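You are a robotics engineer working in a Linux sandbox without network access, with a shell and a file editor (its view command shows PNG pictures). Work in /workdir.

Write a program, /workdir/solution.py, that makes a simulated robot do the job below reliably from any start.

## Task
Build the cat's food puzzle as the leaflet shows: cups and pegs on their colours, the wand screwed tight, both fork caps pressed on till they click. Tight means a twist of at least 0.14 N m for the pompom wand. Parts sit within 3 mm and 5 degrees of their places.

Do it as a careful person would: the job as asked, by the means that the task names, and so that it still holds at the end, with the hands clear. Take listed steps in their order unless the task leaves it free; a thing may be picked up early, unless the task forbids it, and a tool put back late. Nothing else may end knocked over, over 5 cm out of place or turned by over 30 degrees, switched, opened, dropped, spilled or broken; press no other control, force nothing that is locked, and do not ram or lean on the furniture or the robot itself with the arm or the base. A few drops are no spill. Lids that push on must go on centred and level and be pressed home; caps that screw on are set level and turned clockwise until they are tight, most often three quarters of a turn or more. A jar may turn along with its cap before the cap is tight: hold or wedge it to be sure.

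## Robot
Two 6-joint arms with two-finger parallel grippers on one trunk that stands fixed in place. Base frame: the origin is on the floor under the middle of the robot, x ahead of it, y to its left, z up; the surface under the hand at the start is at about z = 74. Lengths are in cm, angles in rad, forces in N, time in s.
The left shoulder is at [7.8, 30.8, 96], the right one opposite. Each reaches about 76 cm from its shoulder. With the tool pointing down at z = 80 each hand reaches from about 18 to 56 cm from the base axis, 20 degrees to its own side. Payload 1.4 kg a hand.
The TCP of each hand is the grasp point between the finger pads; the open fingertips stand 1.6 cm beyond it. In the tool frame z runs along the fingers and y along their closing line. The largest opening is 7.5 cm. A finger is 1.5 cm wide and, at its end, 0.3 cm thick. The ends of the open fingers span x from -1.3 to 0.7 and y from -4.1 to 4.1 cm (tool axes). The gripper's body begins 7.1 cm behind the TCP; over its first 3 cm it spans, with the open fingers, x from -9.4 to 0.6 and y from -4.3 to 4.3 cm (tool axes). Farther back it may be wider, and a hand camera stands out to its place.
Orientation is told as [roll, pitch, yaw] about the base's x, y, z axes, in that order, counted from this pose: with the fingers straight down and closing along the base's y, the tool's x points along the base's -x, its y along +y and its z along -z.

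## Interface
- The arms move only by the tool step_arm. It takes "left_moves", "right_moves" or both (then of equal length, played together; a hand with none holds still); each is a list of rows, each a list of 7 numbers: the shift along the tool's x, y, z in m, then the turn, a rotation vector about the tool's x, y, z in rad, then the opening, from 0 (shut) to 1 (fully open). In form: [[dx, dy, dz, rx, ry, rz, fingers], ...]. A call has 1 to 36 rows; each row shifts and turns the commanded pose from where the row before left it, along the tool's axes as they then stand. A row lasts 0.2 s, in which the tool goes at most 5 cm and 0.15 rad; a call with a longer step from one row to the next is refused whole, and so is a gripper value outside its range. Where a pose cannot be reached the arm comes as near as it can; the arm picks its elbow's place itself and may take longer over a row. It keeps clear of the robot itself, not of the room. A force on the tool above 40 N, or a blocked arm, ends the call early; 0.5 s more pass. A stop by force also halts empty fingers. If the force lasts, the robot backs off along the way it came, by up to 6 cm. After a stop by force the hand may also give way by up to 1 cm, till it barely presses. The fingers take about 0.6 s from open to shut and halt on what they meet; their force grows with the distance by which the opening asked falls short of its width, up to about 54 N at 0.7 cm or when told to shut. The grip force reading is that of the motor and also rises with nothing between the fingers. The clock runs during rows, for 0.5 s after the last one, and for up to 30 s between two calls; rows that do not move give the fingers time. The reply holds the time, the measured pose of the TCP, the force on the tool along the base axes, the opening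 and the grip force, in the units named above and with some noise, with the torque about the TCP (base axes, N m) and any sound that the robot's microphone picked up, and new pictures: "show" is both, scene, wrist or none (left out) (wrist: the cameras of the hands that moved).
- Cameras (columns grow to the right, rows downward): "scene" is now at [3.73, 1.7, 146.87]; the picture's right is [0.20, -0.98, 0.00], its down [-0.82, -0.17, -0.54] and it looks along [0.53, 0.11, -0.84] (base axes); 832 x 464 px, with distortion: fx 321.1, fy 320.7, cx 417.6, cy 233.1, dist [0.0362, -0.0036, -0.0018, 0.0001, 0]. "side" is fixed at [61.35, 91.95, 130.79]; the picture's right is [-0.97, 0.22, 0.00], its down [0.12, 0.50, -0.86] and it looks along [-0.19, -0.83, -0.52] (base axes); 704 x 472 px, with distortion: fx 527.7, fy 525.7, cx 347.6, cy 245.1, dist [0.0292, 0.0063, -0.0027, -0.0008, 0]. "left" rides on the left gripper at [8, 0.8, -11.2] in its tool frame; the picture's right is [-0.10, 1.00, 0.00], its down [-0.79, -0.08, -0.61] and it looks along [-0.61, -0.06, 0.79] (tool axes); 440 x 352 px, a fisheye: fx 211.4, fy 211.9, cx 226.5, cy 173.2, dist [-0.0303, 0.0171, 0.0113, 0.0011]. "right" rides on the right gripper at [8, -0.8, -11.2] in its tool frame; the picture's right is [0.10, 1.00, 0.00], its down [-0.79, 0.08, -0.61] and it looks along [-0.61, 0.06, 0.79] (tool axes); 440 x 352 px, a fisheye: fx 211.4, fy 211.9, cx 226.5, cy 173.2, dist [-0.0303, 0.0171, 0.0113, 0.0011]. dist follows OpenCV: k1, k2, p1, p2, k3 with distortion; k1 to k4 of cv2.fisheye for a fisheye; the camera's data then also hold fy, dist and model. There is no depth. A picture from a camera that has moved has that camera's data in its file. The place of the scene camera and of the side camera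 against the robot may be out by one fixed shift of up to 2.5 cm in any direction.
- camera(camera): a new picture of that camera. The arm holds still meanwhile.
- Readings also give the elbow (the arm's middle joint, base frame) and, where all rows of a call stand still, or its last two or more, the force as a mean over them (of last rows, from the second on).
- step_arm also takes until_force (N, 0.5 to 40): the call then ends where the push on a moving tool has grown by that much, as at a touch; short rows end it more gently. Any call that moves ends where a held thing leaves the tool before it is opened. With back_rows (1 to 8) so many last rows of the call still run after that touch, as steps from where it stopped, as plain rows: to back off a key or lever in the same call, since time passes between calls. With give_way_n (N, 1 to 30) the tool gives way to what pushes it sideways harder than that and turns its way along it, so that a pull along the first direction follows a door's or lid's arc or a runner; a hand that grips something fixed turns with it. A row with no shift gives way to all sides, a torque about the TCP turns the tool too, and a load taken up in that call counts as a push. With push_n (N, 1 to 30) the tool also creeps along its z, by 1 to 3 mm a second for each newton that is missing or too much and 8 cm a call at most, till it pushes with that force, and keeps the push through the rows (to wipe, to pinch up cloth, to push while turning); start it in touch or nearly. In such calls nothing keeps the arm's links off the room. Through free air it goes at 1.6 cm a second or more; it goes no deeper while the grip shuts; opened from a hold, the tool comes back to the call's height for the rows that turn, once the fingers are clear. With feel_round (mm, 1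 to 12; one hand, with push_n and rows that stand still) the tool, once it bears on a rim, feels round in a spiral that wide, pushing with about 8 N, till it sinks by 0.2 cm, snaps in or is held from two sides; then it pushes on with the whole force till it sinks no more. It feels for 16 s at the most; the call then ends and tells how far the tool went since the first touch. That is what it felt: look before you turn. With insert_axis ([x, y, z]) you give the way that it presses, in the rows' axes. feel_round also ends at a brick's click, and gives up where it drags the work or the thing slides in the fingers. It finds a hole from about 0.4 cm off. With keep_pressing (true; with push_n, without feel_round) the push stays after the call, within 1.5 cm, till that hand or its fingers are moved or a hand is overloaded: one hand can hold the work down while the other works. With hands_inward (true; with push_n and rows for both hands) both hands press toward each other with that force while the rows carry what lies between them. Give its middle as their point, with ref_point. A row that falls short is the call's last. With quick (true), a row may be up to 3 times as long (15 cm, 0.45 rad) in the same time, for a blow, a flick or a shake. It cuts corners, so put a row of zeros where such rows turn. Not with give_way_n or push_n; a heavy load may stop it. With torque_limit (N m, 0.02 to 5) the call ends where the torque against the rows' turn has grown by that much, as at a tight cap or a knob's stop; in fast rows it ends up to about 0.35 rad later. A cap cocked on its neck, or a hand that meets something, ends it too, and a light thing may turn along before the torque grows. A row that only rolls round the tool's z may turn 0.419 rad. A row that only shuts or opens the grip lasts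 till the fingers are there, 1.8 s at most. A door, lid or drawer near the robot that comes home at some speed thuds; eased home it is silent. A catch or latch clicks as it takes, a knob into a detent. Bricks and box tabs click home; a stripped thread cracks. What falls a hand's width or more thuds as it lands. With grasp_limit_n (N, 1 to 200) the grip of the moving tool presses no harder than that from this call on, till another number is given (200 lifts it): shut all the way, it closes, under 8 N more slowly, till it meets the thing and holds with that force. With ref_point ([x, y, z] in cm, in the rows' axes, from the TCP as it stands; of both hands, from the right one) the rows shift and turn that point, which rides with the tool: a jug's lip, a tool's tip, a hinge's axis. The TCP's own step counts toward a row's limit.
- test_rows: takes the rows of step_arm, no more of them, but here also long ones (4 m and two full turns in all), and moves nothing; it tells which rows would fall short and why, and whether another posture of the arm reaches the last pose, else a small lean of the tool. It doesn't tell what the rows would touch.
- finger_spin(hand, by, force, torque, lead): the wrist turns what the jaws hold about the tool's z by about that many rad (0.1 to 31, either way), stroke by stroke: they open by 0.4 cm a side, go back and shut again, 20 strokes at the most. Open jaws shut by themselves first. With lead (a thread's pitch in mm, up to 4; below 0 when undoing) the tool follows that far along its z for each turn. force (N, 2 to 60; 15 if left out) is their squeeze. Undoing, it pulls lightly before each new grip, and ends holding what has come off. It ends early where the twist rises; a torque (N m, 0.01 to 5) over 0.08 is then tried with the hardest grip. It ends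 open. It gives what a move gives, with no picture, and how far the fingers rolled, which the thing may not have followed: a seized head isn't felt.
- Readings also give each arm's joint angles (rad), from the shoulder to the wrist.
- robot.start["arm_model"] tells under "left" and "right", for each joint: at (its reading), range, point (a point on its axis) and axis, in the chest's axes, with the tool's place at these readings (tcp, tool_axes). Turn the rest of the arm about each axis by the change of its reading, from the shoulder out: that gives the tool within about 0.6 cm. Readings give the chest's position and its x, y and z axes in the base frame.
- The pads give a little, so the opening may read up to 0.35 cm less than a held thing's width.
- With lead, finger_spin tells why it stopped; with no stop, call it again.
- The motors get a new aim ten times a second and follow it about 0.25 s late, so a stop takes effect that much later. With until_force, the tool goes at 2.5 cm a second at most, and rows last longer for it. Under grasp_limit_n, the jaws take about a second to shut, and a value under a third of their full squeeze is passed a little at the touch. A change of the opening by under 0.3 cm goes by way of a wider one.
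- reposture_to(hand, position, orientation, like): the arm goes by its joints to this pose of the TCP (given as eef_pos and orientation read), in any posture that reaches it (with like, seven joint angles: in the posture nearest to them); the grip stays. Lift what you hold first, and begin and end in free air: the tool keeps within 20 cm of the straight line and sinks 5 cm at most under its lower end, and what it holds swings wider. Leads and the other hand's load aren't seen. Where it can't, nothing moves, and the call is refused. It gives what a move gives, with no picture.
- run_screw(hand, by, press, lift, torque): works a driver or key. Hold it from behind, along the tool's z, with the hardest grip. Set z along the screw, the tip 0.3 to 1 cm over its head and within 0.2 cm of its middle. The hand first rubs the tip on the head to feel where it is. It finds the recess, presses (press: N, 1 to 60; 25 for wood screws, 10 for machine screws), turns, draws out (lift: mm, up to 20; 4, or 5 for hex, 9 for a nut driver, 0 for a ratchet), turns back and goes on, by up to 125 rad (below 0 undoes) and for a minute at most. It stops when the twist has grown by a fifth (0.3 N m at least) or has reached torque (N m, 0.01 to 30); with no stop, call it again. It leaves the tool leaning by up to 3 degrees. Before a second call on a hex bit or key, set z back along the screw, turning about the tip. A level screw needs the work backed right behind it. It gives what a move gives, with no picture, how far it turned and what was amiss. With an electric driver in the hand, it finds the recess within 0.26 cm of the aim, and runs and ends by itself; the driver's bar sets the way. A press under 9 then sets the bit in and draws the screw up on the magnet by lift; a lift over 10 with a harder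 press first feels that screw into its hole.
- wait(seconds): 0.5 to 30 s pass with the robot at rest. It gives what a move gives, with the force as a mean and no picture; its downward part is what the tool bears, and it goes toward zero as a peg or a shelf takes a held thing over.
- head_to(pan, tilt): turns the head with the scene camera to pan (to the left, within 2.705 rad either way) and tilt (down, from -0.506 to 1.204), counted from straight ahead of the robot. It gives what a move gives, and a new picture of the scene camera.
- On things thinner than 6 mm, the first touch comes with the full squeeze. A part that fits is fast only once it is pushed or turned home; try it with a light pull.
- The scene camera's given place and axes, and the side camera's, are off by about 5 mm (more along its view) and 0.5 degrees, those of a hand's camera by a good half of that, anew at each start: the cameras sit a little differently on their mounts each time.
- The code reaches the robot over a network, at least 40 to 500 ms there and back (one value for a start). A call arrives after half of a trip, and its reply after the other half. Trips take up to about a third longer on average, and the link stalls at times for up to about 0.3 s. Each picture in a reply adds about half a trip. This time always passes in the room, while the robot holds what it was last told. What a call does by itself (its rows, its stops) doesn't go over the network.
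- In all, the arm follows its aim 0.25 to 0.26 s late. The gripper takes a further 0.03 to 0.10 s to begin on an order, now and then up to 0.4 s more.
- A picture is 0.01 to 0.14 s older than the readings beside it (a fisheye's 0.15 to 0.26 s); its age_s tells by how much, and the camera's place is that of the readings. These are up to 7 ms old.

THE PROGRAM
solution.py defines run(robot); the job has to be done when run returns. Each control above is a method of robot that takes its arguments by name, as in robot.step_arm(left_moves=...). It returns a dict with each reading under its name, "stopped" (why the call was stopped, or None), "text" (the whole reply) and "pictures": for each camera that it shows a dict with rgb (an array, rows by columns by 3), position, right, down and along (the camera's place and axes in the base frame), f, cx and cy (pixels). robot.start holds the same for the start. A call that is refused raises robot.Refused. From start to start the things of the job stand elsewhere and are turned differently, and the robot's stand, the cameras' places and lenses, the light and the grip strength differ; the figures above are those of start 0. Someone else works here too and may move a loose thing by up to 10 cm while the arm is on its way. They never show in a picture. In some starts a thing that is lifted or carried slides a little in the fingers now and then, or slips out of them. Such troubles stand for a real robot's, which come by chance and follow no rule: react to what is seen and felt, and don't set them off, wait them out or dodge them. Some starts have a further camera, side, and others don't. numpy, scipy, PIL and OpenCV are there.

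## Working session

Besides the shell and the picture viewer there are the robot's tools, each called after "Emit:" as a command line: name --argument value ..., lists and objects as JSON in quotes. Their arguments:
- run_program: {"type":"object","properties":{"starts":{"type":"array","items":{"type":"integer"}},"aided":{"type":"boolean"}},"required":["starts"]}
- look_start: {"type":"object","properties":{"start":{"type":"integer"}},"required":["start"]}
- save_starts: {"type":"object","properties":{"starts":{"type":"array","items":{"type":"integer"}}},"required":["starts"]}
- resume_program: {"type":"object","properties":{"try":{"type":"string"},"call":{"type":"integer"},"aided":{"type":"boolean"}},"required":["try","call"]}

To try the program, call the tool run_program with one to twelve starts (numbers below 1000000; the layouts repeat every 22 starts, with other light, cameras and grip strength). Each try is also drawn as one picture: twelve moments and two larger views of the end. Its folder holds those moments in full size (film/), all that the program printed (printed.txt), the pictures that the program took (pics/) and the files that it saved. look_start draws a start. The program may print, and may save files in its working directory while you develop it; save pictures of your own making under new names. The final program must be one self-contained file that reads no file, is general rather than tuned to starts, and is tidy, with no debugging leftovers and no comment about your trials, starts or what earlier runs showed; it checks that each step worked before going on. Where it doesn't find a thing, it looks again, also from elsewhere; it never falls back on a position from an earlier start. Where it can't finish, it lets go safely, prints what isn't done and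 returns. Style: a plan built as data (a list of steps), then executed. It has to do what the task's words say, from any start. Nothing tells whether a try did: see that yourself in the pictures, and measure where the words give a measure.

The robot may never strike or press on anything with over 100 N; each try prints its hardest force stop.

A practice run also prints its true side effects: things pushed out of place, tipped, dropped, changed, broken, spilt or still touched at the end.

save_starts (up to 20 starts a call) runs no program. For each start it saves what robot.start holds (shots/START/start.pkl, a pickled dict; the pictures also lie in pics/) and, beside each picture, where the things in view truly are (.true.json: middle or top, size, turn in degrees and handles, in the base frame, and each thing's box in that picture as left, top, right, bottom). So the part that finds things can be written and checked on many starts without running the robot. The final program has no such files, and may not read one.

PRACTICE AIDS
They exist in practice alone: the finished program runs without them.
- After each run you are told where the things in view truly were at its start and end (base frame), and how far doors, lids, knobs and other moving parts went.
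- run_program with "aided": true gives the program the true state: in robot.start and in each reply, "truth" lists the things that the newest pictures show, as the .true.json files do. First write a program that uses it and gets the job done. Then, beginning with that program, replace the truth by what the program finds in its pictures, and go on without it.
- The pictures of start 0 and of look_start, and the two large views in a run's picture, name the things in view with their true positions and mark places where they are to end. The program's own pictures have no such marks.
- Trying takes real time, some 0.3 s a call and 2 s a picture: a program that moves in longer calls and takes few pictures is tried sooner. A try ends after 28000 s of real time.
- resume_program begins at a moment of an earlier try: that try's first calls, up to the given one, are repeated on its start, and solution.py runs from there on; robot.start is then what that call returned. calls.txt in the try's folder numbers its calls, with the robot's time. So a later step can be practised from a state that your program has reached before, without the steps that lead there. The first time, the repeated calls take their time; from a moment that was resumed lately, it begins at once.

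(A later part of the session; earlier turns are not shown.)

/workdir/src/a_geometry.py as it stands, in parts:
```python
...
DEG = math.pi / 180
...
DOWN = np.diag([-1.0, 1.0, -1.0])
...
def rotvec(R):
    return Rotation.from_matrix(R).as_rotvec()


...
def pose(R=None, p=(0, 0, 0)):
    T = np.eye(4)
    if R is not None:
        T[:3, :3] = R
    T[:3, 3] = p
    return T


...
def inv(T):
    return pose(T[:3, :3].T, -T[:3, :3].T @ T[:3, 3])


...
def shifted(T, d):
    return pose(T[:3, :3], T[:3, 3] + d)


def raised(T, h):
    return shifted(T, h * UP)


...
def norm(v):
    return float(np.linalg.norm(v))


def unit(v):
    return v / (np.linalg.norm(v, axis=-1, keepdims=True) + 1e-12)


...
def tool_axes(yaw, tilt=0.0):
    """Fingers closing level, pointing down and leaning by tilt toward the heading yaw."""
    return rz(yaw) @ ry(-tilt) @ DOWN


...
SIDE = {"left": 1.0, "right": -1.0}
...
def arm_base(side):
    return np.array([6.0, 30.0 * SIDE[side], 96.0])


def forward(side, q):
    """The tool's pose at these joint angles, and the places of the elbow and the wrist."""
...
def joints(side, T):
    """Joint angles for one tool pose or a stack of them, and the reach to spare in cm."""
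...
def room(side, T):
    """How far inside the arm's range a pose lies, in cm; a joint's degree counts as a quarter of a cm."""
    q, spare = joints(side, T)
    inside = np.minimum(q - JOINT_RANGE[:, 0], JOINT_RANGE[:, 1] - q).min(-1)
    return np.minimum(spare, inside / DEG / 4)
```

```bash
cd /workdir
cat > dev/e5.py <<'E'
import pickle
def run(robot):
    log=[('start',{},robot.start)]; last=[robot.start]
    def call(name,**kw):
        r=getattr(robot,name)(**kw); log.append((name,kw,r)); last[0]=r; return r
    rp=lambda h:pose(Rotation.from_euler('xyz',last[0][h+'_orientation']).as_matrix()@DOWN,last[0][h+'_eef_pos'])
    cmd={h:rp(h) for h in SIDE}
    def go(h,T,show='none'):
        q0,q1=joints(h,cmd[h])[0],joints(h,T)[0]; n=max(2,int(np.abs(q1-q0).max()/0.05)+1)
        while True:
            P=[cmd[h]]+[forward(h,q0+(q1-q0)*t)[0] for t in np.linspace(0,1,n+1)[1:]]
            D=[inv(a)@b for a,b in zip(P,P[1:])]; rows=[[*(d[:3,3]/100),*rotvec(d[:3,:3]),1.0] for d in D]
            if max(norm(r[:3]) for r in rows)<0.04 and max(norm(r[3:6]) for r in rows)<0.13: break
            n+=2
        rows=[[float(x) for x in r] for r in rows]+[[0,0,0,0,0,0,1.0]]*3; cmd[h]=P[-1]
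        while rows: call('step_arm',**{h+'_moves':rows[:36]},show=show if len(rows)<=36 else 'none'); rows=rows[36:]
    park={h:pose(tool_axes(SIDE[h]*45*DEG),(22,50*SIDE[h],99)) for h in SIDE}
    for h in SIDE:
        if cmd[h][2,3]<97: go(h,raised(cmd[h],97-cmd[h][2,3]))
        go(h,park[h])
    r=call('head_to',pan=0.15,tilt=0.95)
    B=np.array([t for t in r['truth'] if t['name']=='puzzle board'][0]['centre'][:2])
    for h,s in SIDE.items():
        b=arm_base(h)[:2]; a0=math.atan2(*(B-b)[::-1]); own=np.array([36,40*s])
        for tilt,yaw,p in [(15,math.atan2(*(B-own)[::-1]),own)]+[(t,a0+s*d*DEG,None) for t,d in ((20,-40),(0,0),(40,0),(20,40))]:
            if p is None: p=B-(8 if tilt==40 else 14)*np.array([math.cos(yaw),math.sin(yaw)])
            T=pose(tool_axes(yaw,tilt*DEG),(*p,94))
            while room(h,T)<2: T=shifted(T,np.r_[unit(b-T[:2,3]),0])
            go(h,T,'wrist')
        go(h,park[h])
    pickle.dump(log,open('log.pkl','wb'))
E
cat src/a_geometry.py dev/e5.py > solution.py; python3 - <<'E'
import pickle
r=pickle.load(open('/workdir/runs/003_start0/log.pkl','rb'))[0][2]; print(type(r.get('truth')), str(r.get('truth'))[:300])
E
```

```text
<class 'list'> [{'name': 'puzzle board', 'centre': [52.2, 6.0, 75.6], 'size': [32.0, 21.0, 3.3], 'yaw': -84.0, 'tilt': 0, 'foot_top_z': [74.0, 77.3]}, {'name': 'treat cup', 'centre': [60.4, 35.3, 75.5], 'size': [4.2, 4.2, 3.0], 'yaw': 18.0, 'tilt': 0, 'foot_top_z': [74.0, 77.0]}, {'name': 'cup lid', 'centre': [29.
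```

Emit:
run_program --starts '[0,1,2,3,4,5,6,7,8,9,10]' --aided true

```text
start 0: the program ran to its end; ended at 80 s after 17 calls; force stops 0; side effects: none; picture: runs/007_start0/film.png
truly, at the start (base frame, cm): puzzle board middle [52.2, 6.0, 75.6], turned -84.0 degrees; treat cup middle [60.4, 35.3, 75.5], turned 18.0 degrees; cup lid middle [29.2, 35.7, 75.5], turned 24.0 degrees; treat cup middle [30.0, 47.6, 75.5], turned -138.0 degrees; cup lid middle [47.9, 34.3, 75.5], turned -9.0 degrees; treat cup middle [31.4, 25.7, 75.5], turned -149.0 degrees; cup lid middle [39.6, 50.7, 75.5], turned 81.0 degrees; wavy fence middle [44.3, -15.7, 76.6], turned -92.0 degrees; wavy fence middle [44.2, -19.7, 76.6], turned -92.0 degrees; wavy fence middle [44.1, -23.7, 76.6], turned -92.0 degrees; tall peg middle [57.2, -18.4, 77.9], turned -92.0 degrees; tall peg middle [52.8, -16.0, 77.9], turned -92.0 degrees; tall peg middle [52.5, -25.2, 77.9], turned -92.0 degrees; short peg middle [69.2, -1.2, 76.2], turned -7.0 degrees; short peg middle [71.7, -34.4, 76.2], turned 29.0 degrees; drum fork middle [43.9, -28.7, 78.1], turned -92.0 degrees
truly, at the end (base frame, cm): puzzle board middle [52.2, 6.0, 75.6], turned -84.0 degrees; treat cup middle [60.4, 35.3, 75.5], turned 18.0 degrees; cup lid middle [29.2, 35.7, 75.5], turned 24.0 degrees; treat cup middle [30.0, 47.6, 75.5], turned -138.0 degrees; cup lid middle [47.9, 34.3, 75.5], turned -9.0 degrees; treat cup middle [31.4, 25.7, 75.5], turned -149.0 degrees; cup lid middle [39.6, 50.7, 75.5], turned 81.0 degrees; wavy fence middle [44.3, -15.7, 76.6], turned -92.0 degrees; wavy fence middle [44.2, -19.7, 76.6], turned -92.0 degrees; wavy fence middle [44.1, -23.7, 76.6],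 turned -92.0 degrees; tall peg middle [57.2, -18.4, 77.9], turned -92.0 degrees; tall peg middle [52.8, -16.0, 77.9], turned -92.0 degrees; tall peg middle [52.5, -25.2, 77.9], turned -92.0 degrees; short peg middle [69.2, -1.2, 76.2], turned -7.0 degrees; short peg middle [71.7, -34.4, 76.2], turned 29.0 degrees; drum fork middle [43.9, -28.7, 78.1], turned -92.0 degrees

start 1: the program ran to its end; ended at 79 s after 17 calls; force stops 0; side effects: none; picture: runs/007_start1/film.png
truly, at the start (base frame, cm): puzzle board middle [55.0, 1.3, 75.6], turned -88.0 degrees; treat cup middle [47.7, 56.0, 75.5], turned -102.0 degrees; cup lid middle [32.6, 8.6, 75.5], turned -160.0 degrees; treat cup middle [53.0, 36.3, 75.5], turned -86.0 degrees; cup lid middle [56.0, 27.9, 75.5], turned -158.0 degrees; treat cup middle [29.1, 22.0, 75.5], turned -94.0 degrees; cup lid middle [36.5, 48.4, 75.5], turned 107.0 degrees; wavy fence middle [52.5, -21.3, 76.6], turned -108.0 degrees; wavy fence middle [51.2, -25.1, 76.6], turned -108.0 degrees; wavy fence middle [50.0, -28.9, 76.6], turned -108.0 degrees; tall peg middle [64.1, -27.5, 77.9], turned -108.0 degrees; tall peg middle [60.5, -23.9, 77.9], turned -108.0 degrees; tall peg middle [57.7, -32.7, 77.9], turned -108.0 degrees; short peg middle [36.4, -31.8, 76.2], turned -116.0 degrees; short peg middle [31.1, -11.6, 76.2], turned 171.0 degrees; drum fork middle [48.5, -33.7, 78.1], turned -108.0 degrees
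truly, at the end (base frame, cm): puzzle board middle [55.0, 1.3, 75.6], turned -88.0 degrees; treat cup middle [47.7, 56.0, 75.5], turned -102.0 degrees; cup lid middle [32.6, 8.6, 75.5], turned -160.0 degrees; treat cup middle [53.0, 36.3, 75.5], turned -86.0 degrees; cup lid middle [56.0, 27.9, 75.5], turned -158.0 degrees; treat cup middle [29.1, 22.0, 75.5], turned -94.0 degrees; cup lid middle [36.5, 48.4, 75.5], turned 107.0 degrees; wavy fence middle [52.5, -21.3, 76.6], turned -108.0 degrees; wavy fence middle [51.2, -25.1, 76.6], turned -108.0 degrees; wavy fence middle [50.0, -28.9, 76.6], turned -108.0 degrees; tall peg middle [64.1, -27.5, 77.9], turned -108.0 degrees; tall peg middle [60.5, -23.9, 77.9], turned -108.0 degrees; tall peg middle [57.7, -32.7, 77.9], turned -108.0 degrees; short peg middle [36.4, -31.8, 76.2], turned -116.0 degrees; short peg middle [31.1, -11.6, 76.2], turned 171.0 degrees; drum fork middle [48.5, -33.7, 78.1], turned -108.0 degrees

start 2: the program ran to its end; ended at 78 s after 17 calls; force stops 0; side effects: none; picture: runs/007_start2/film.png
truly, at the start (base frame, cm): puzzle board middle [54.5, 17.0, 75.6], turned -90.0 degrees; treat cup middle [35.3, 29.7, 75.5], turned -17.0 degrees; cup lid middle [43.1, 56.3, 75.5], turned -51.0 degrees; treat cup middle [52.4, 58.5, 75.5], turned 167.0 degrees; cup lid middle [47.6, 40.1, 75.5], turned 12.0 degrees; treat cup middle [33.5, 41.9, 75.5], turned -27.0 degrees; cup lid middle [73.0, 56.2, 75.5], turned -77.0 degrees; wavy fence middle [35.8, -9.5, 76.6], turned -66.0 degrees; wavy fence middle [37.5, -13.1, 76.6], turned -66.0 degrees; wavy fence middle [39.1, -16.8, 76.6], turned -66.0 degrees; tall peg middle [48.6, -6.2, 77.9], turned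 -66.0 degrees; tall peg middle [43.6, -6.0, 77.9], turned -66.0 degrees; tall peg middle [47.3, -14.4, 77.9], turned -66.0 degrees; short peg middle [38.4, 15.6, 76.2], turned -54.0 degrees; short peg middle [70.5, 14.2, 76.2], turned 69.0 degrees; drum fork middle [41.1, -21.3, 78.1], turned -66.0 degrees
truly, at the end (base frame, cm): puzzle board middle [54.5, 17.0, 75.6], turned -90.0 degrees; treat cup middle [35.3, 29.7, 75.5], turned -17.0 degrees; cup lid middle [43.1, 56.3, 75.5], turned -51.0 degrees; treat cup middle [52.4, 58.5, 75.5], turned 167.0 degrees; cup lid middle [47.6, 40.1, 75.5], turned 12.0 degrees; treat cup middle [33.5, 41.9, 75.5], turned -27.0 degrees; cup lid middle [73.0, 56.2, 75.5], turned -77.0 degrees; wavy fence middle [35.8, -9.5, 76.6], turned -66.0 degrees; wavy fence middle [37.5, -13.1, 76.6], turned -66.0 degrees; wavy fence middle [39.1, -16.8, 76.6], turned -66.0 degrees; tall peg middle [48.6, -6.2, 77.9], turned -66.0 degrees; tall peg middle [43.6, -6.0, 77.9], turned -66.0 degrees; tall peg middle [47.3, -14.4, 77.9], turned -66.0 degrees; short peg middle [38.4, 15.6, 76.2], turned -54.0 degrees; short peg middle [70.5, 14.2, 76.2], turned 69.0 degrees; drum fork middle [41.1, -21.3, 78.1], turned -66.0 degrees

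start 3: the program ran to its end; ended at 79 s after 16 calls; force stops 0; side effects: none; picture: runs/007_start3/film.png
truly, at the start (base frame, cm): puzzle board middle [54.1, 8.1, 75.6], turned -84.0 degrees; treat cup middle [51.7, 38.9, 75.5], turned -31.0 degrees; cup lid middle [43.9, 29.4, 75.5], turned -16.0 degrees; treat cup middle [73.2, 47.7, 75.5], turned -96.0 degrees; cup lid middle [55.2, 49.1, 75.5], turned 104.0 degrees; treat cup middle [33.5, 20.4, 75.5], turned -108.0 degrees; cup lid middle [43.7, 45.5, 75.5], turned -69.0 degrees; wavy fence middle [38.4, -19.7, 76.6], turned -83.0 degrees; wavy fence middle [38.9, -23.6, 76.6], turned -83.0 degrees; wavy fence middle [39.4, -27.6, 76.6], turned -83.0 degrees; tall peg middle [51.6, -20.4, 77.9], turned -83.0 degrees; tall peg middle [46.9, -18.6, 77.9], turned -83.0 degrees; tall peg middle [48.0, -27.8, 77.9], turned -83.0 degrees; short peg middle [72.4, -21.4, 76.2], turned 25.0 degrees; short peg middle [50.1, -11.8, 74.8], turned -171.0 degrees; drum fork middle [40.0, -32.6, 78.1], turned -83.0 degrees
truly, at the end (base frame, cm): puzzle board middle [54.1, 8.1, 75.6], turned -84.0 degrees; treat cup middle [51.7, 38.9, 75.5], turned -31.0 degrees; cup lid middle [43.9, 29.4, 75.5], turned -16.0 degrees; treat cup middle [73.2, 47.7, 75.5], turned -96.0 degrees; cup lid middle [55.2, 49.1, 75.5], turned 104.0 degrees; treat cup middle [33.5, 20.4, 75.5], turned -108.0 degrees; cup lid middle [43.7, 45.5, 75.5], turned -69.0 degrees; wavy fence middle [38.4, -19.7, 76.6], turned -83.0 degrees; wavy fence middle [38.9, -23.6, 76.6], turned -83.0 degrees; wavy fence middle [39.4, -27.6, 76.6], turned -83.0 degrees; tall peg middle [51.6, -20.4, 77.9], turned -83.0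 degrees; tall peg middle [46.9, -18.6, 77.9], turned -83.0 degrees; tall peg middle [48.0, -27.8, 77.9], turned -83.0 degrees; short peg middle [72.4, -21.4, 76.2], turned 25.0 degrees; short peg middle [50.1, -11.8, 74.8], turned -171.0 degrees; drum fork middle [40.0, -32.6, 78.1], turned -83.0 degrees

start 4: the program ran to its end; ended at 84 s after 18 calls; force stops 0; side effects: none; picture: runs/007_start4/film.png
truly, at the start (base frame, cm): puzzle board middle [44.4, 0.6, 75.6], turned 2.0 degrees; treat cup middle [28.3, 21.4, 75.5], turned -96.0 degrees; cup lid middle [54.9, 19.7, 75.5], turned -29.0 degrees; treat cup middle [23.8, 30.4, 75.5], turned 46.0 degrees; cup lid middle [36.3, 18.7, 75.5], turned 125.0 degrees; treat cup middle [29.6, 38.8, 75.5], turned 50.0 degrees; cup lid middle [53.9, 30.0, 75.5], turned 147.0 degrees; wavy fence middle [38.4, -26.6, 76.6], turned -66.0 degrees; wavy fence middle [40.1, -30.3, 76.6], turned -66.0 degrees; wavy fence middle [41.7, -33.9, 76.6], turned -66.0 degrees; tall peg middle [51.2, -23.4, 77.9], turned -66.0 degrees; tall peg middle [46.2, -23.1, 77.9], turned -66.0 degrees; tall peg middle [49.9, -31.5, 77.9], turned -66.0 degrees; short peg middle [71.1, -42.3, 76.2], turned -42.0 degrees; short peg middle [59.5, -26.5, 74.8], turned -58.0 degrees; drum fork middle [43.7, -38.5, 78.1], turned -66.0 degrees
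truly, at the end (base frame, cm): puzzle board middle [44.4, 0.6, 75.6], turned 2.0 degrees; treat cup middle [28.3, 21.4, 75.5], turned -96.0 degrees; cup lid middle [54.9, 19.7, 75.5], turned -29.0 degrees; treat cup middle [23.8, 30.4, 75.5], turned 46.0 degrees; cup lid middle [36.3, 18.7, 75.5], turned 125.0 degrees; treat cup middle [29.6, 38.8, 75.5], turned 50.0 degrees; cup lid middle [53.9, 30.0, 75.5], turned 147.0 degrees; wavy fence middle [38.4, -26.6, 76.6], turned -66.0 degrees; wavy fence middle [40.1, -30.3, 76.6], turned -66.0 degrees; wavy fence middle [41.7, -33.9, 76.6], turned -66.0 degrees; tall peg middle [51.2, -23.4, 77.9], turned -66.0 degrees; tall peg middle [46.2, -23.1, 77.9], turned -66.0 degrees; tall peg middle [49.9, -31.5, 77.9], turned -66.0 degrees; short peg middle [71.1, -42.3, 76.2], turned -42.0 degrees; short peg middle [59.5, -26.5, 74.8], turned -58.0 degrees; drum fork middle [43.7, -38.5, 78.1], turned -66.0 degrees

start 5: the program ran to its end; ended at 88 s after 17 calls; force stops 0; side effects: none; picture: runs/007_start5/film.png
truly, at the start (base frame, cm): puzzle board middle [54.2, 19.3, 75.6], turned -88.0 degrees; treat cup middle [40.7, 41.0, 75.5], turned -61.0 degrees; cup lid middle [67.9, 58.1, 75.5], turned 109.0 degrees; treat cup middle [49.4, 40.5, 75.5], turned 116.0 degrees; cup lid middle [39.4, 64.0, 75.5], turned 149.0 degrees; treat cup middle [34.0, 12.3, 75.5], turned -48.0 degrees; cup lid middle [53.5, 48.9, 75.5], turned -13.0 degrees; wavy fence middle [38.1, -4.8, 76.6], turned -91.0 degrees; wavy fence middle [38.0, -8.8, 76.6], turned -91.0 degrees; wavy fence middle [37.9, -12.8, 76.6], turned -91.0 degrees; tall peg middle [51.0, -7.4, 77.9], turned -91.0 degrees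; tall peg middle [46.6, -5.0, 77.9], turned -91.0 degrees; tall peg middle [46.4, -14.2, 77.9], turned -91.0 degrees; short peg middle [57.1, -1.0, 76.2], turned -12.0 degrees; short peg middle [65.7, -1.4, 76.2], turned 82.0 degrees; drum fork middle [37.8, -17.8, 78.1], turned -91.0 degrees
truly, at the end (base frame, cm): puzzle board middle [54.2, 19.3, 75.6], turned -88.0 degrees; treat cup middle [40.7, 41.0, 75.5], turned -61.0 degrees; cup lid middle [67.9, 58.1, 75.5], turned 109.0 degrees; treat cup middle [49.4, 40.5, 75.5], turned 116.0 degrees; cup lid middle [39.4, 64.0, 75.5], turned 149.0 degrees; treat cup middle [34.0, 12.3, 75.5], turned -48.0 degrees; cup lid middle [53.5, 48.9, 75.5], turned -13.0 degrees; wavy fence middle [38.1, -4.8, 76.6], turned -91.0 degrees; wavy fence middle [38.0, -8.8, 76.6], turned -91.0 degrees; wavy fence middle [37.9, -12.8, 76.6], turned -91.0 degrees; tall peg middle [51.0, -7.4, 77.9], turned -91.0 degrees; tall peg middle [46.6, -5.0, 77.9], turned -91.0 degrees; tall peg middle [46.4, -14.2, 77.9], turned -91.0 degrees; short peg middle [57.1, -1.0, 76.2], turned -12.0 degrees; short peg middle [65.7, -1.4, 76.2], turned 82.0 degrees; drum fork middle [37.8, -17.8, 78.1], turned -91.0 degrees

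start 6: the program ran to its end; ended at 86 s after 18 calls; force stops 0; side effects: none; picture: runs/007_start6/film.png
truly, at the start (base frame, cm): puzzle board middle [44.8, 22.8, 75.6], turned 179.0 degrees; treat cup middle [66.1, 35.1, 75.5], turned -172.0 degrees; cup lid middle [69.8, 50.2, 75.5], turned -77.0 degrees; treat cup middle [45.6, 40.5, 75.5], turned -171.0 degrees; cup lid middle [29.1, 43.6, 75.5], turned 78.0 degrees; treat cup middle [38.3, 67.3, 75.5], turned -4.0 degrees; cup lid middle [60.1, 55.0, 75.5], turned 115.0 degrees; wavy fence middle [44.3, -11.2, 76.6], turned -74.0 degrees; wavy fence middle [45.5, -15.0, 76.6], turned -74.0 degrees; wavy fence middle [46.6, -18.8, 76.6], turned -74.0 degrees; tall peg middle [57.4, -9.7, 77.9], turned -74.0 degrees; tall peg middle [52.5, -8.7, 77.9], turned -74.0 degrees; tall peg middle [55.1, -17.6, 77.9], turned -74.0 degrees; short peg middle [45.0, 0.5, 76.2], turned -22.0 degrees; short peg middle [37.7, 9.5, 76.2], turned -90.0 degrees; drum fork middle [48.0, -23.6, 78.1], turned -74.0 degrees
truly, at the end (base frame, cm): puzzle board middle [44.8, 22.8, 75.6], turned 179.0 degrees; treat cup middle [66.1, 35.1, 75.5], turned -172.0 degrees; cup lid middle [69.8, 50.2, 75.5], turned -77.0 degrees; treat cup middle [45.6, 40.5, 75.5], turned -171.0 degrees; cup lid middle [29.1, 43.6, 75.5], turned 78.0 degrees; treat cup middle [38.3, 67.3, 75.5], turned -4.0 degrees; cup lid middle [60.1, 55.0, 75.5], turned 115.0 degrees; wavy fence middle [44.3, -11.2, 76.6], turned -74.0 degrees; wavy fence middle [45.5, -15.0, 76.6], turned -74.0 degrees; wavy fence middle [46.6, -18.8, 76.6], turned -74.0 degrees; tall peg middle [57.4, -9.7, 77.9], turned -74.0 degrees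; tall peg middle [52.5, -8.7, 77.9], turned -74.0 degrees; tall peg middle [55.1, -17.6, 77.9], turned -74.0 degrees; short peg middle [45.0, 0.5, 76.2], turned -22.0 degrees; short peg middle [37.7, 9.5, 76.2], turned -90.0 degrees; drum fork middle [48.0, -23.6, 78.1], turned -74.0 degrees

start 7: the program ran to its end; ended at 86 s after 17 calls; force stops 0; side effects: none; picture: runs/007_start7/film.png
truly, at the start (base frame, cm): puzzle board middle [59.7, 1.7, 75.6], turned -94.0 degrees; treat cup middle [57.4, 42.3, 75.5], turned 5.0 degrees; cup lid middle [51.1, 25.9, 75.5], turned -10.0 degrees; treat cup middle [35.3, 39.1, 75.5], turned -13.0 degrees; cup lid middle [45.8, 50.5, 75.5], turned 173.0 degrees; treat cup middle [62.9, 50.0, 75.5], turned 156.0 degrees; cup lid middle [48.9, 42.6, 75.5], turned 63.0 degrees; wavy fence middle [46.1, -24.5, 76.6], turned -83.0 degrees; wavy fence middle [46.5, -28.5, 76.6], turned -83.0 degrees; wavy fence middle [47.0, -32.5, 76.6], turned -83.0 degrees; tall peg middle [59.3, -25.3, 77.9], turned -83.0 degrees; tall peg middle [54.5, -23.5, 77.9], turned -83.0 degrees; tall peg middle [55.6, -32.7, 77.9], turned -83.0 degrees; short peg middle [41.2, -13.4, 76.2], turned 51.0 degrees; short peg middle [74.1, -41.7, 76.2], turned 100.0 degrees; drum fork middle [47.6, -37.4, 78.1], turned -83.0 degrees
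truly, at the end (base frame, cm): puzzle board middle [59.7, 1.7, 75.6], turned -94.0 degrees; treat cup middle [57.4, 42.3, 75.5], turned 5.0 degrees; cup lid middle [51.1, 25.9, 75.5], turned -10.0 degrees; treat cup middle [35.3, 39.1, 75.5], turned -13.0 degrees; cup lid middle [45.8, 50.5, 75.5], turned 173.0 degrees; treat cup middle [62.9, 50.0, 75.5], turned 156.0 degrees; cup lid middle [48.9, 42.6, 75.5], turned 63.0 degrees; wavy fence middle [46.1, -24.5, 76.6], turned -83.0 degrees; wavy fence middle [46.5, -28.5, 76.6], turned -83.0 degrees; wavy fence middle [47.0, -32.5, 76.6], turned -83.0 degrees; tall peg middle [59.3, -25.3, 77.9], turned -83.0 degrees; tall peg middle [54.5, -23.5, 77.9], turned -83.0 degrees; tall peg middle [55.6, -32.7, 77.9], turned -83.0 degrees; short peg middle [41.2, -13.4, 76.2], turned 51.0 degrees; short peg middle [74.1, -41.7, 76.2], turned 100.0 degrees; drum fork middle [47.6, -37.4, 78.1], turned -83.0 degrees

start 8: the program ran to its end; ended at 87 s after 18 calls; force stops 0; side effects: none; picture: runs/007_start8/film.png
truly, at the start (base frame, cm): puzzle board middle [46.9, -5.7, 75.6], turned 179.0 degrees; treat cup middle [59.1, 31.0, 75.5], turned -22.0 degrees; cup lid middle [51.0, 37.6, 75.5], turned -35.0 degrees; treat cup middle [39.1, 15.1, 75.5], turned -161.0 degrees; cup lid middle [27.6, 25.2, 75.5], turned -48.0 degrees; treat cup middle [31.3, 12.7, 75.5], turned -156.0 degrees; cup lid middle [45.3, 47.0, 75.5], turned -167.0 degrees; wavy fence middle [47.9, -25.8, 76.6], turned -88.0 degrees; wavy fence middle [48.0, -29.8, 76.6], turned -88.0 degrees; wavy fence middle [48.2, -33.8, 76.6], turned -88.0 degrees; tall peg middle [60.9, -27.6, 77.9], turned -88.0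 degrees; tall peg middle [56.4, -25.5, 77.9], turned -88.0 degrees; tall peg middle [56.7, -34.7, 77.9], turned -88.0 degrees; short peg middle [37.1, -20.2, 76.2], turned 136.0 degrees; short peg middle [67.1, -47.4, 76.2], turned -64.0 degrees; drum fork middle [48.4, -38.8, 78.1], turned -88.0 degrees
truly, at the end (base frame, cm): puzzle board middle [46.9, -5.7, 75.6], turned 179.0 degrees; treat cup middle [59.1, 31.0, 75.5], turned -22.0 degrees; cup lid middle [51.0, 37.6, 75.5], turned -35.0 degrees; treat cup middle [39.1, 15.1, 75.5], turned -161.0 degrees; cup lid middle [27.6, 25.2, 75.5], turned -48.0 degrees; treat cup middle [31.3, 12.7, 75.5], turned -156.0 degrees; cup lid middle [45.3, 47.0, 75.5], turned -167.0 degrees; wavy fence middle [47.9, -25.8, 76.6], turned -88.0 degrees; wavy fence middle [48.0, -29.8, 76.6], turned -88.0 degrees; wavy fence middle [48.2, -33.8, 76.6], turned -88.0 degrees; tall peg middle [60.9, -27.6, 77.9], turned -88.0 degrees; tall peg middle [56.4, -25.5, 77.9], turned -88.0 degrees; tall peg middle [56.7, -34.7, 77.9], turned -88.0 degrees; short peg middle [37.1, -20.2, 76.2], turned 136.0 degrees; short peg middle [67.1, -47.4, 76.2], turned -64.0 degrees; drum fork middle [48.4, -38.8, 78.1], turned -88.0 degrees

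start 9: the program ran to its end; ended at 84 s after 18 calls; force stops 0; side effects: none; picture: runs/007_start9/film.png
truly, at the start (base frame, cm): puzzle board middle [47.0, 5.7, 75.6], turned 170.0 degrees; treat cup middle [21.9, 22.3, 75.5], turned -97.0 degrees; cup lid middle [53.5, 24.8, 75.5], turned 125.0 degrees; treat cup middle [22.2, 36.0, 75.5], turned -3.0 degrees; cup lid middle [51.1, 40.5, 75.5], turned 34.0 degrees; treat cup middle [43.4, 31.3, 75.5], turned 55.0 degrees; cup lid middle [74.1, 36.0, 75.5], turned -109.0 degrees; wavy fence middle [44.0, -12.9, 76.6], turned -99.0 degrees; wavy fence middle [43.3, -16.8, 76.6], turned -99.0 degrees; wavy fence middle [42.7, -20.8, 76.6], turned -99.0 degrees; tall peg middle [56.4, -17.2, 77.9], turned -99.0 degrees; tall peg middle [52.4, -14.2, 77.9], turned -99.0 degrees; tall peg middle [50.9, -23.3, 77.9], turned -99.0 degrees; short peg middle [32.6, -28.3, 74.8], turned -103.0 degrees; short peg middle [59.9, -43.0, 76.2], turned -89.0 degrees; drum fork middle [41.9, -25.7, 78.1], turned -99.0 degrees
truly, at the end (base frame, cm): puzzle board middle [47.0, 5.7, 75.6], turned 170.0 degrees; treat cup middle [21.9, 22.3, 75.5], turned -97.0 degrees; cup lid middle [53.5, 24.8, 75.5], turned 125.0 degrees; treat cup middle [22.2, 36.0, 75.5], turned -3.0 degrees; cup lid middle [51.1, 40.5, 75.5], turned 34.0 degrees; treat cup middle [43.4, 31.3, 75.5], turned 55.0 degrees; cup lid middle [74.1, 36.0, 75.5], turned -109.0 degrees; wavy fence middle [44.0, -12.9, 76.6], turned -99.0 degrees; wavy fence middle [43.3, -16.8, 76.6], turned -99.0 degrees; wavy fence middle [42.7, -20.8, 76.6], turned -99.0 degrees; tall peg middle [56.4, -17.2, 77.9], turned -99.0 degrees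; tall peg middle [52.4, -14.2, 77.9], turned -99.0 degrees; tall peg middle [50.9, -23.3, 77.9], turned -99.0 degrees; short peg middle [32.6, -28.3, 74.8], turned -103.0 degrees; short peg middle [59.9, -43.0, 76.2], turned -89.0 degrees; drum fork middle [41.9, -25.7, 78.1], turned -99.0 degrees

start 10: the program ran to its end; ended at 76 s after 17 calls; force stops 0; side effects: none; picture: runs/007_start10/film.png
truly, at the start (base frame, cm): puzzle board middle [54.2, 10.9, 75.6], turned -84.0 degrees; treat cup middle [35.1, 23.7, 75.5], turned -86.0 degrees; cup lid middle [26.7, 20.4, 75.5], turned -108.0 degrees; treat cup middle [40.6, 59.7, 75.5], turned -85.0 degrees; cup lid middle [49.4, 60.2, 75.5], turned 51.0 degrees; treat cup middle [37.0, 52.1, 75.5], turned -25.0 degrees; cup lid middle [41.5, 38.5, 75.5], turned -57.0 degrees; wavy fence middle [47.9, -15.4, 76.6], turned -82.0 degrees; wavy fence middle [48.4, -19.4, 76.6], turned -82.0 degrees; wavy fence middle [49.0, -23.4, 76.6], turned -82.0 degrees; tall peg middle [61.1, -15.9, 77.9], turned -82.0 degrees; tall peg middle [56.3, -14.3, 77.9], turned -82.0 degrees; tall peg middle [57.6, -23.4, 77.9], turned -82.0 degrees; short peg middle [36.5, 9.9, 76.2], turned -106.0 degrees; short peg middle [29.5, -4.1, 76.2], turned -162.0 degrees; drum fork middle [49.7, -28.3, 78.1], turned -82.0 degrees
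truly, at the end (base frame, cm): puzzle board middle [54.2, 10.9, 75.6], turned -84.0 degrees; treat cup middle [35.1, 23.7, 75.5], turned -86.0 degrees; cup lid middle [26.7, 20.4, 75.5], turned -108.0 degrees; treat cup middle [40.6, 59.7, 75.5], turned -85.0 degrees; cup lid middle [49.4, 60.2, 75.5], turned 51.0 degrees; treat cup middle [37.0, 52.1, 75.5], turned -25.0 degrees; cup lid middle [41.5, 38.5, 75.5], turned -57.0 degrees; wavy fence middle [47.9, -15.4, 76.6], turned -82.0 degrees; wavy fence middle [48.4, -19.4, 76.6], turned -82.0 degrees; wavy fence middle [49.0, -23.4, 76.6], turned -82.0 degrees; tall peg middle [61.1, -15.9, 77.9], turned -82.0 degrees; tall peg middle [56.3, -14.3, 77.9], turned -82.0 degrees; tall peg middle [57.6, -23.4, 77.9], turned -82.0 degrees; short peg middle [36.5, 9.9, 76.2], turned -106.0 degrees; short peg middle [29.5, -4.1, 76.2], turned -162.0 degrees; drum fork middle [49.7, -28.3, 78.1], turned -82.0 degrees
```

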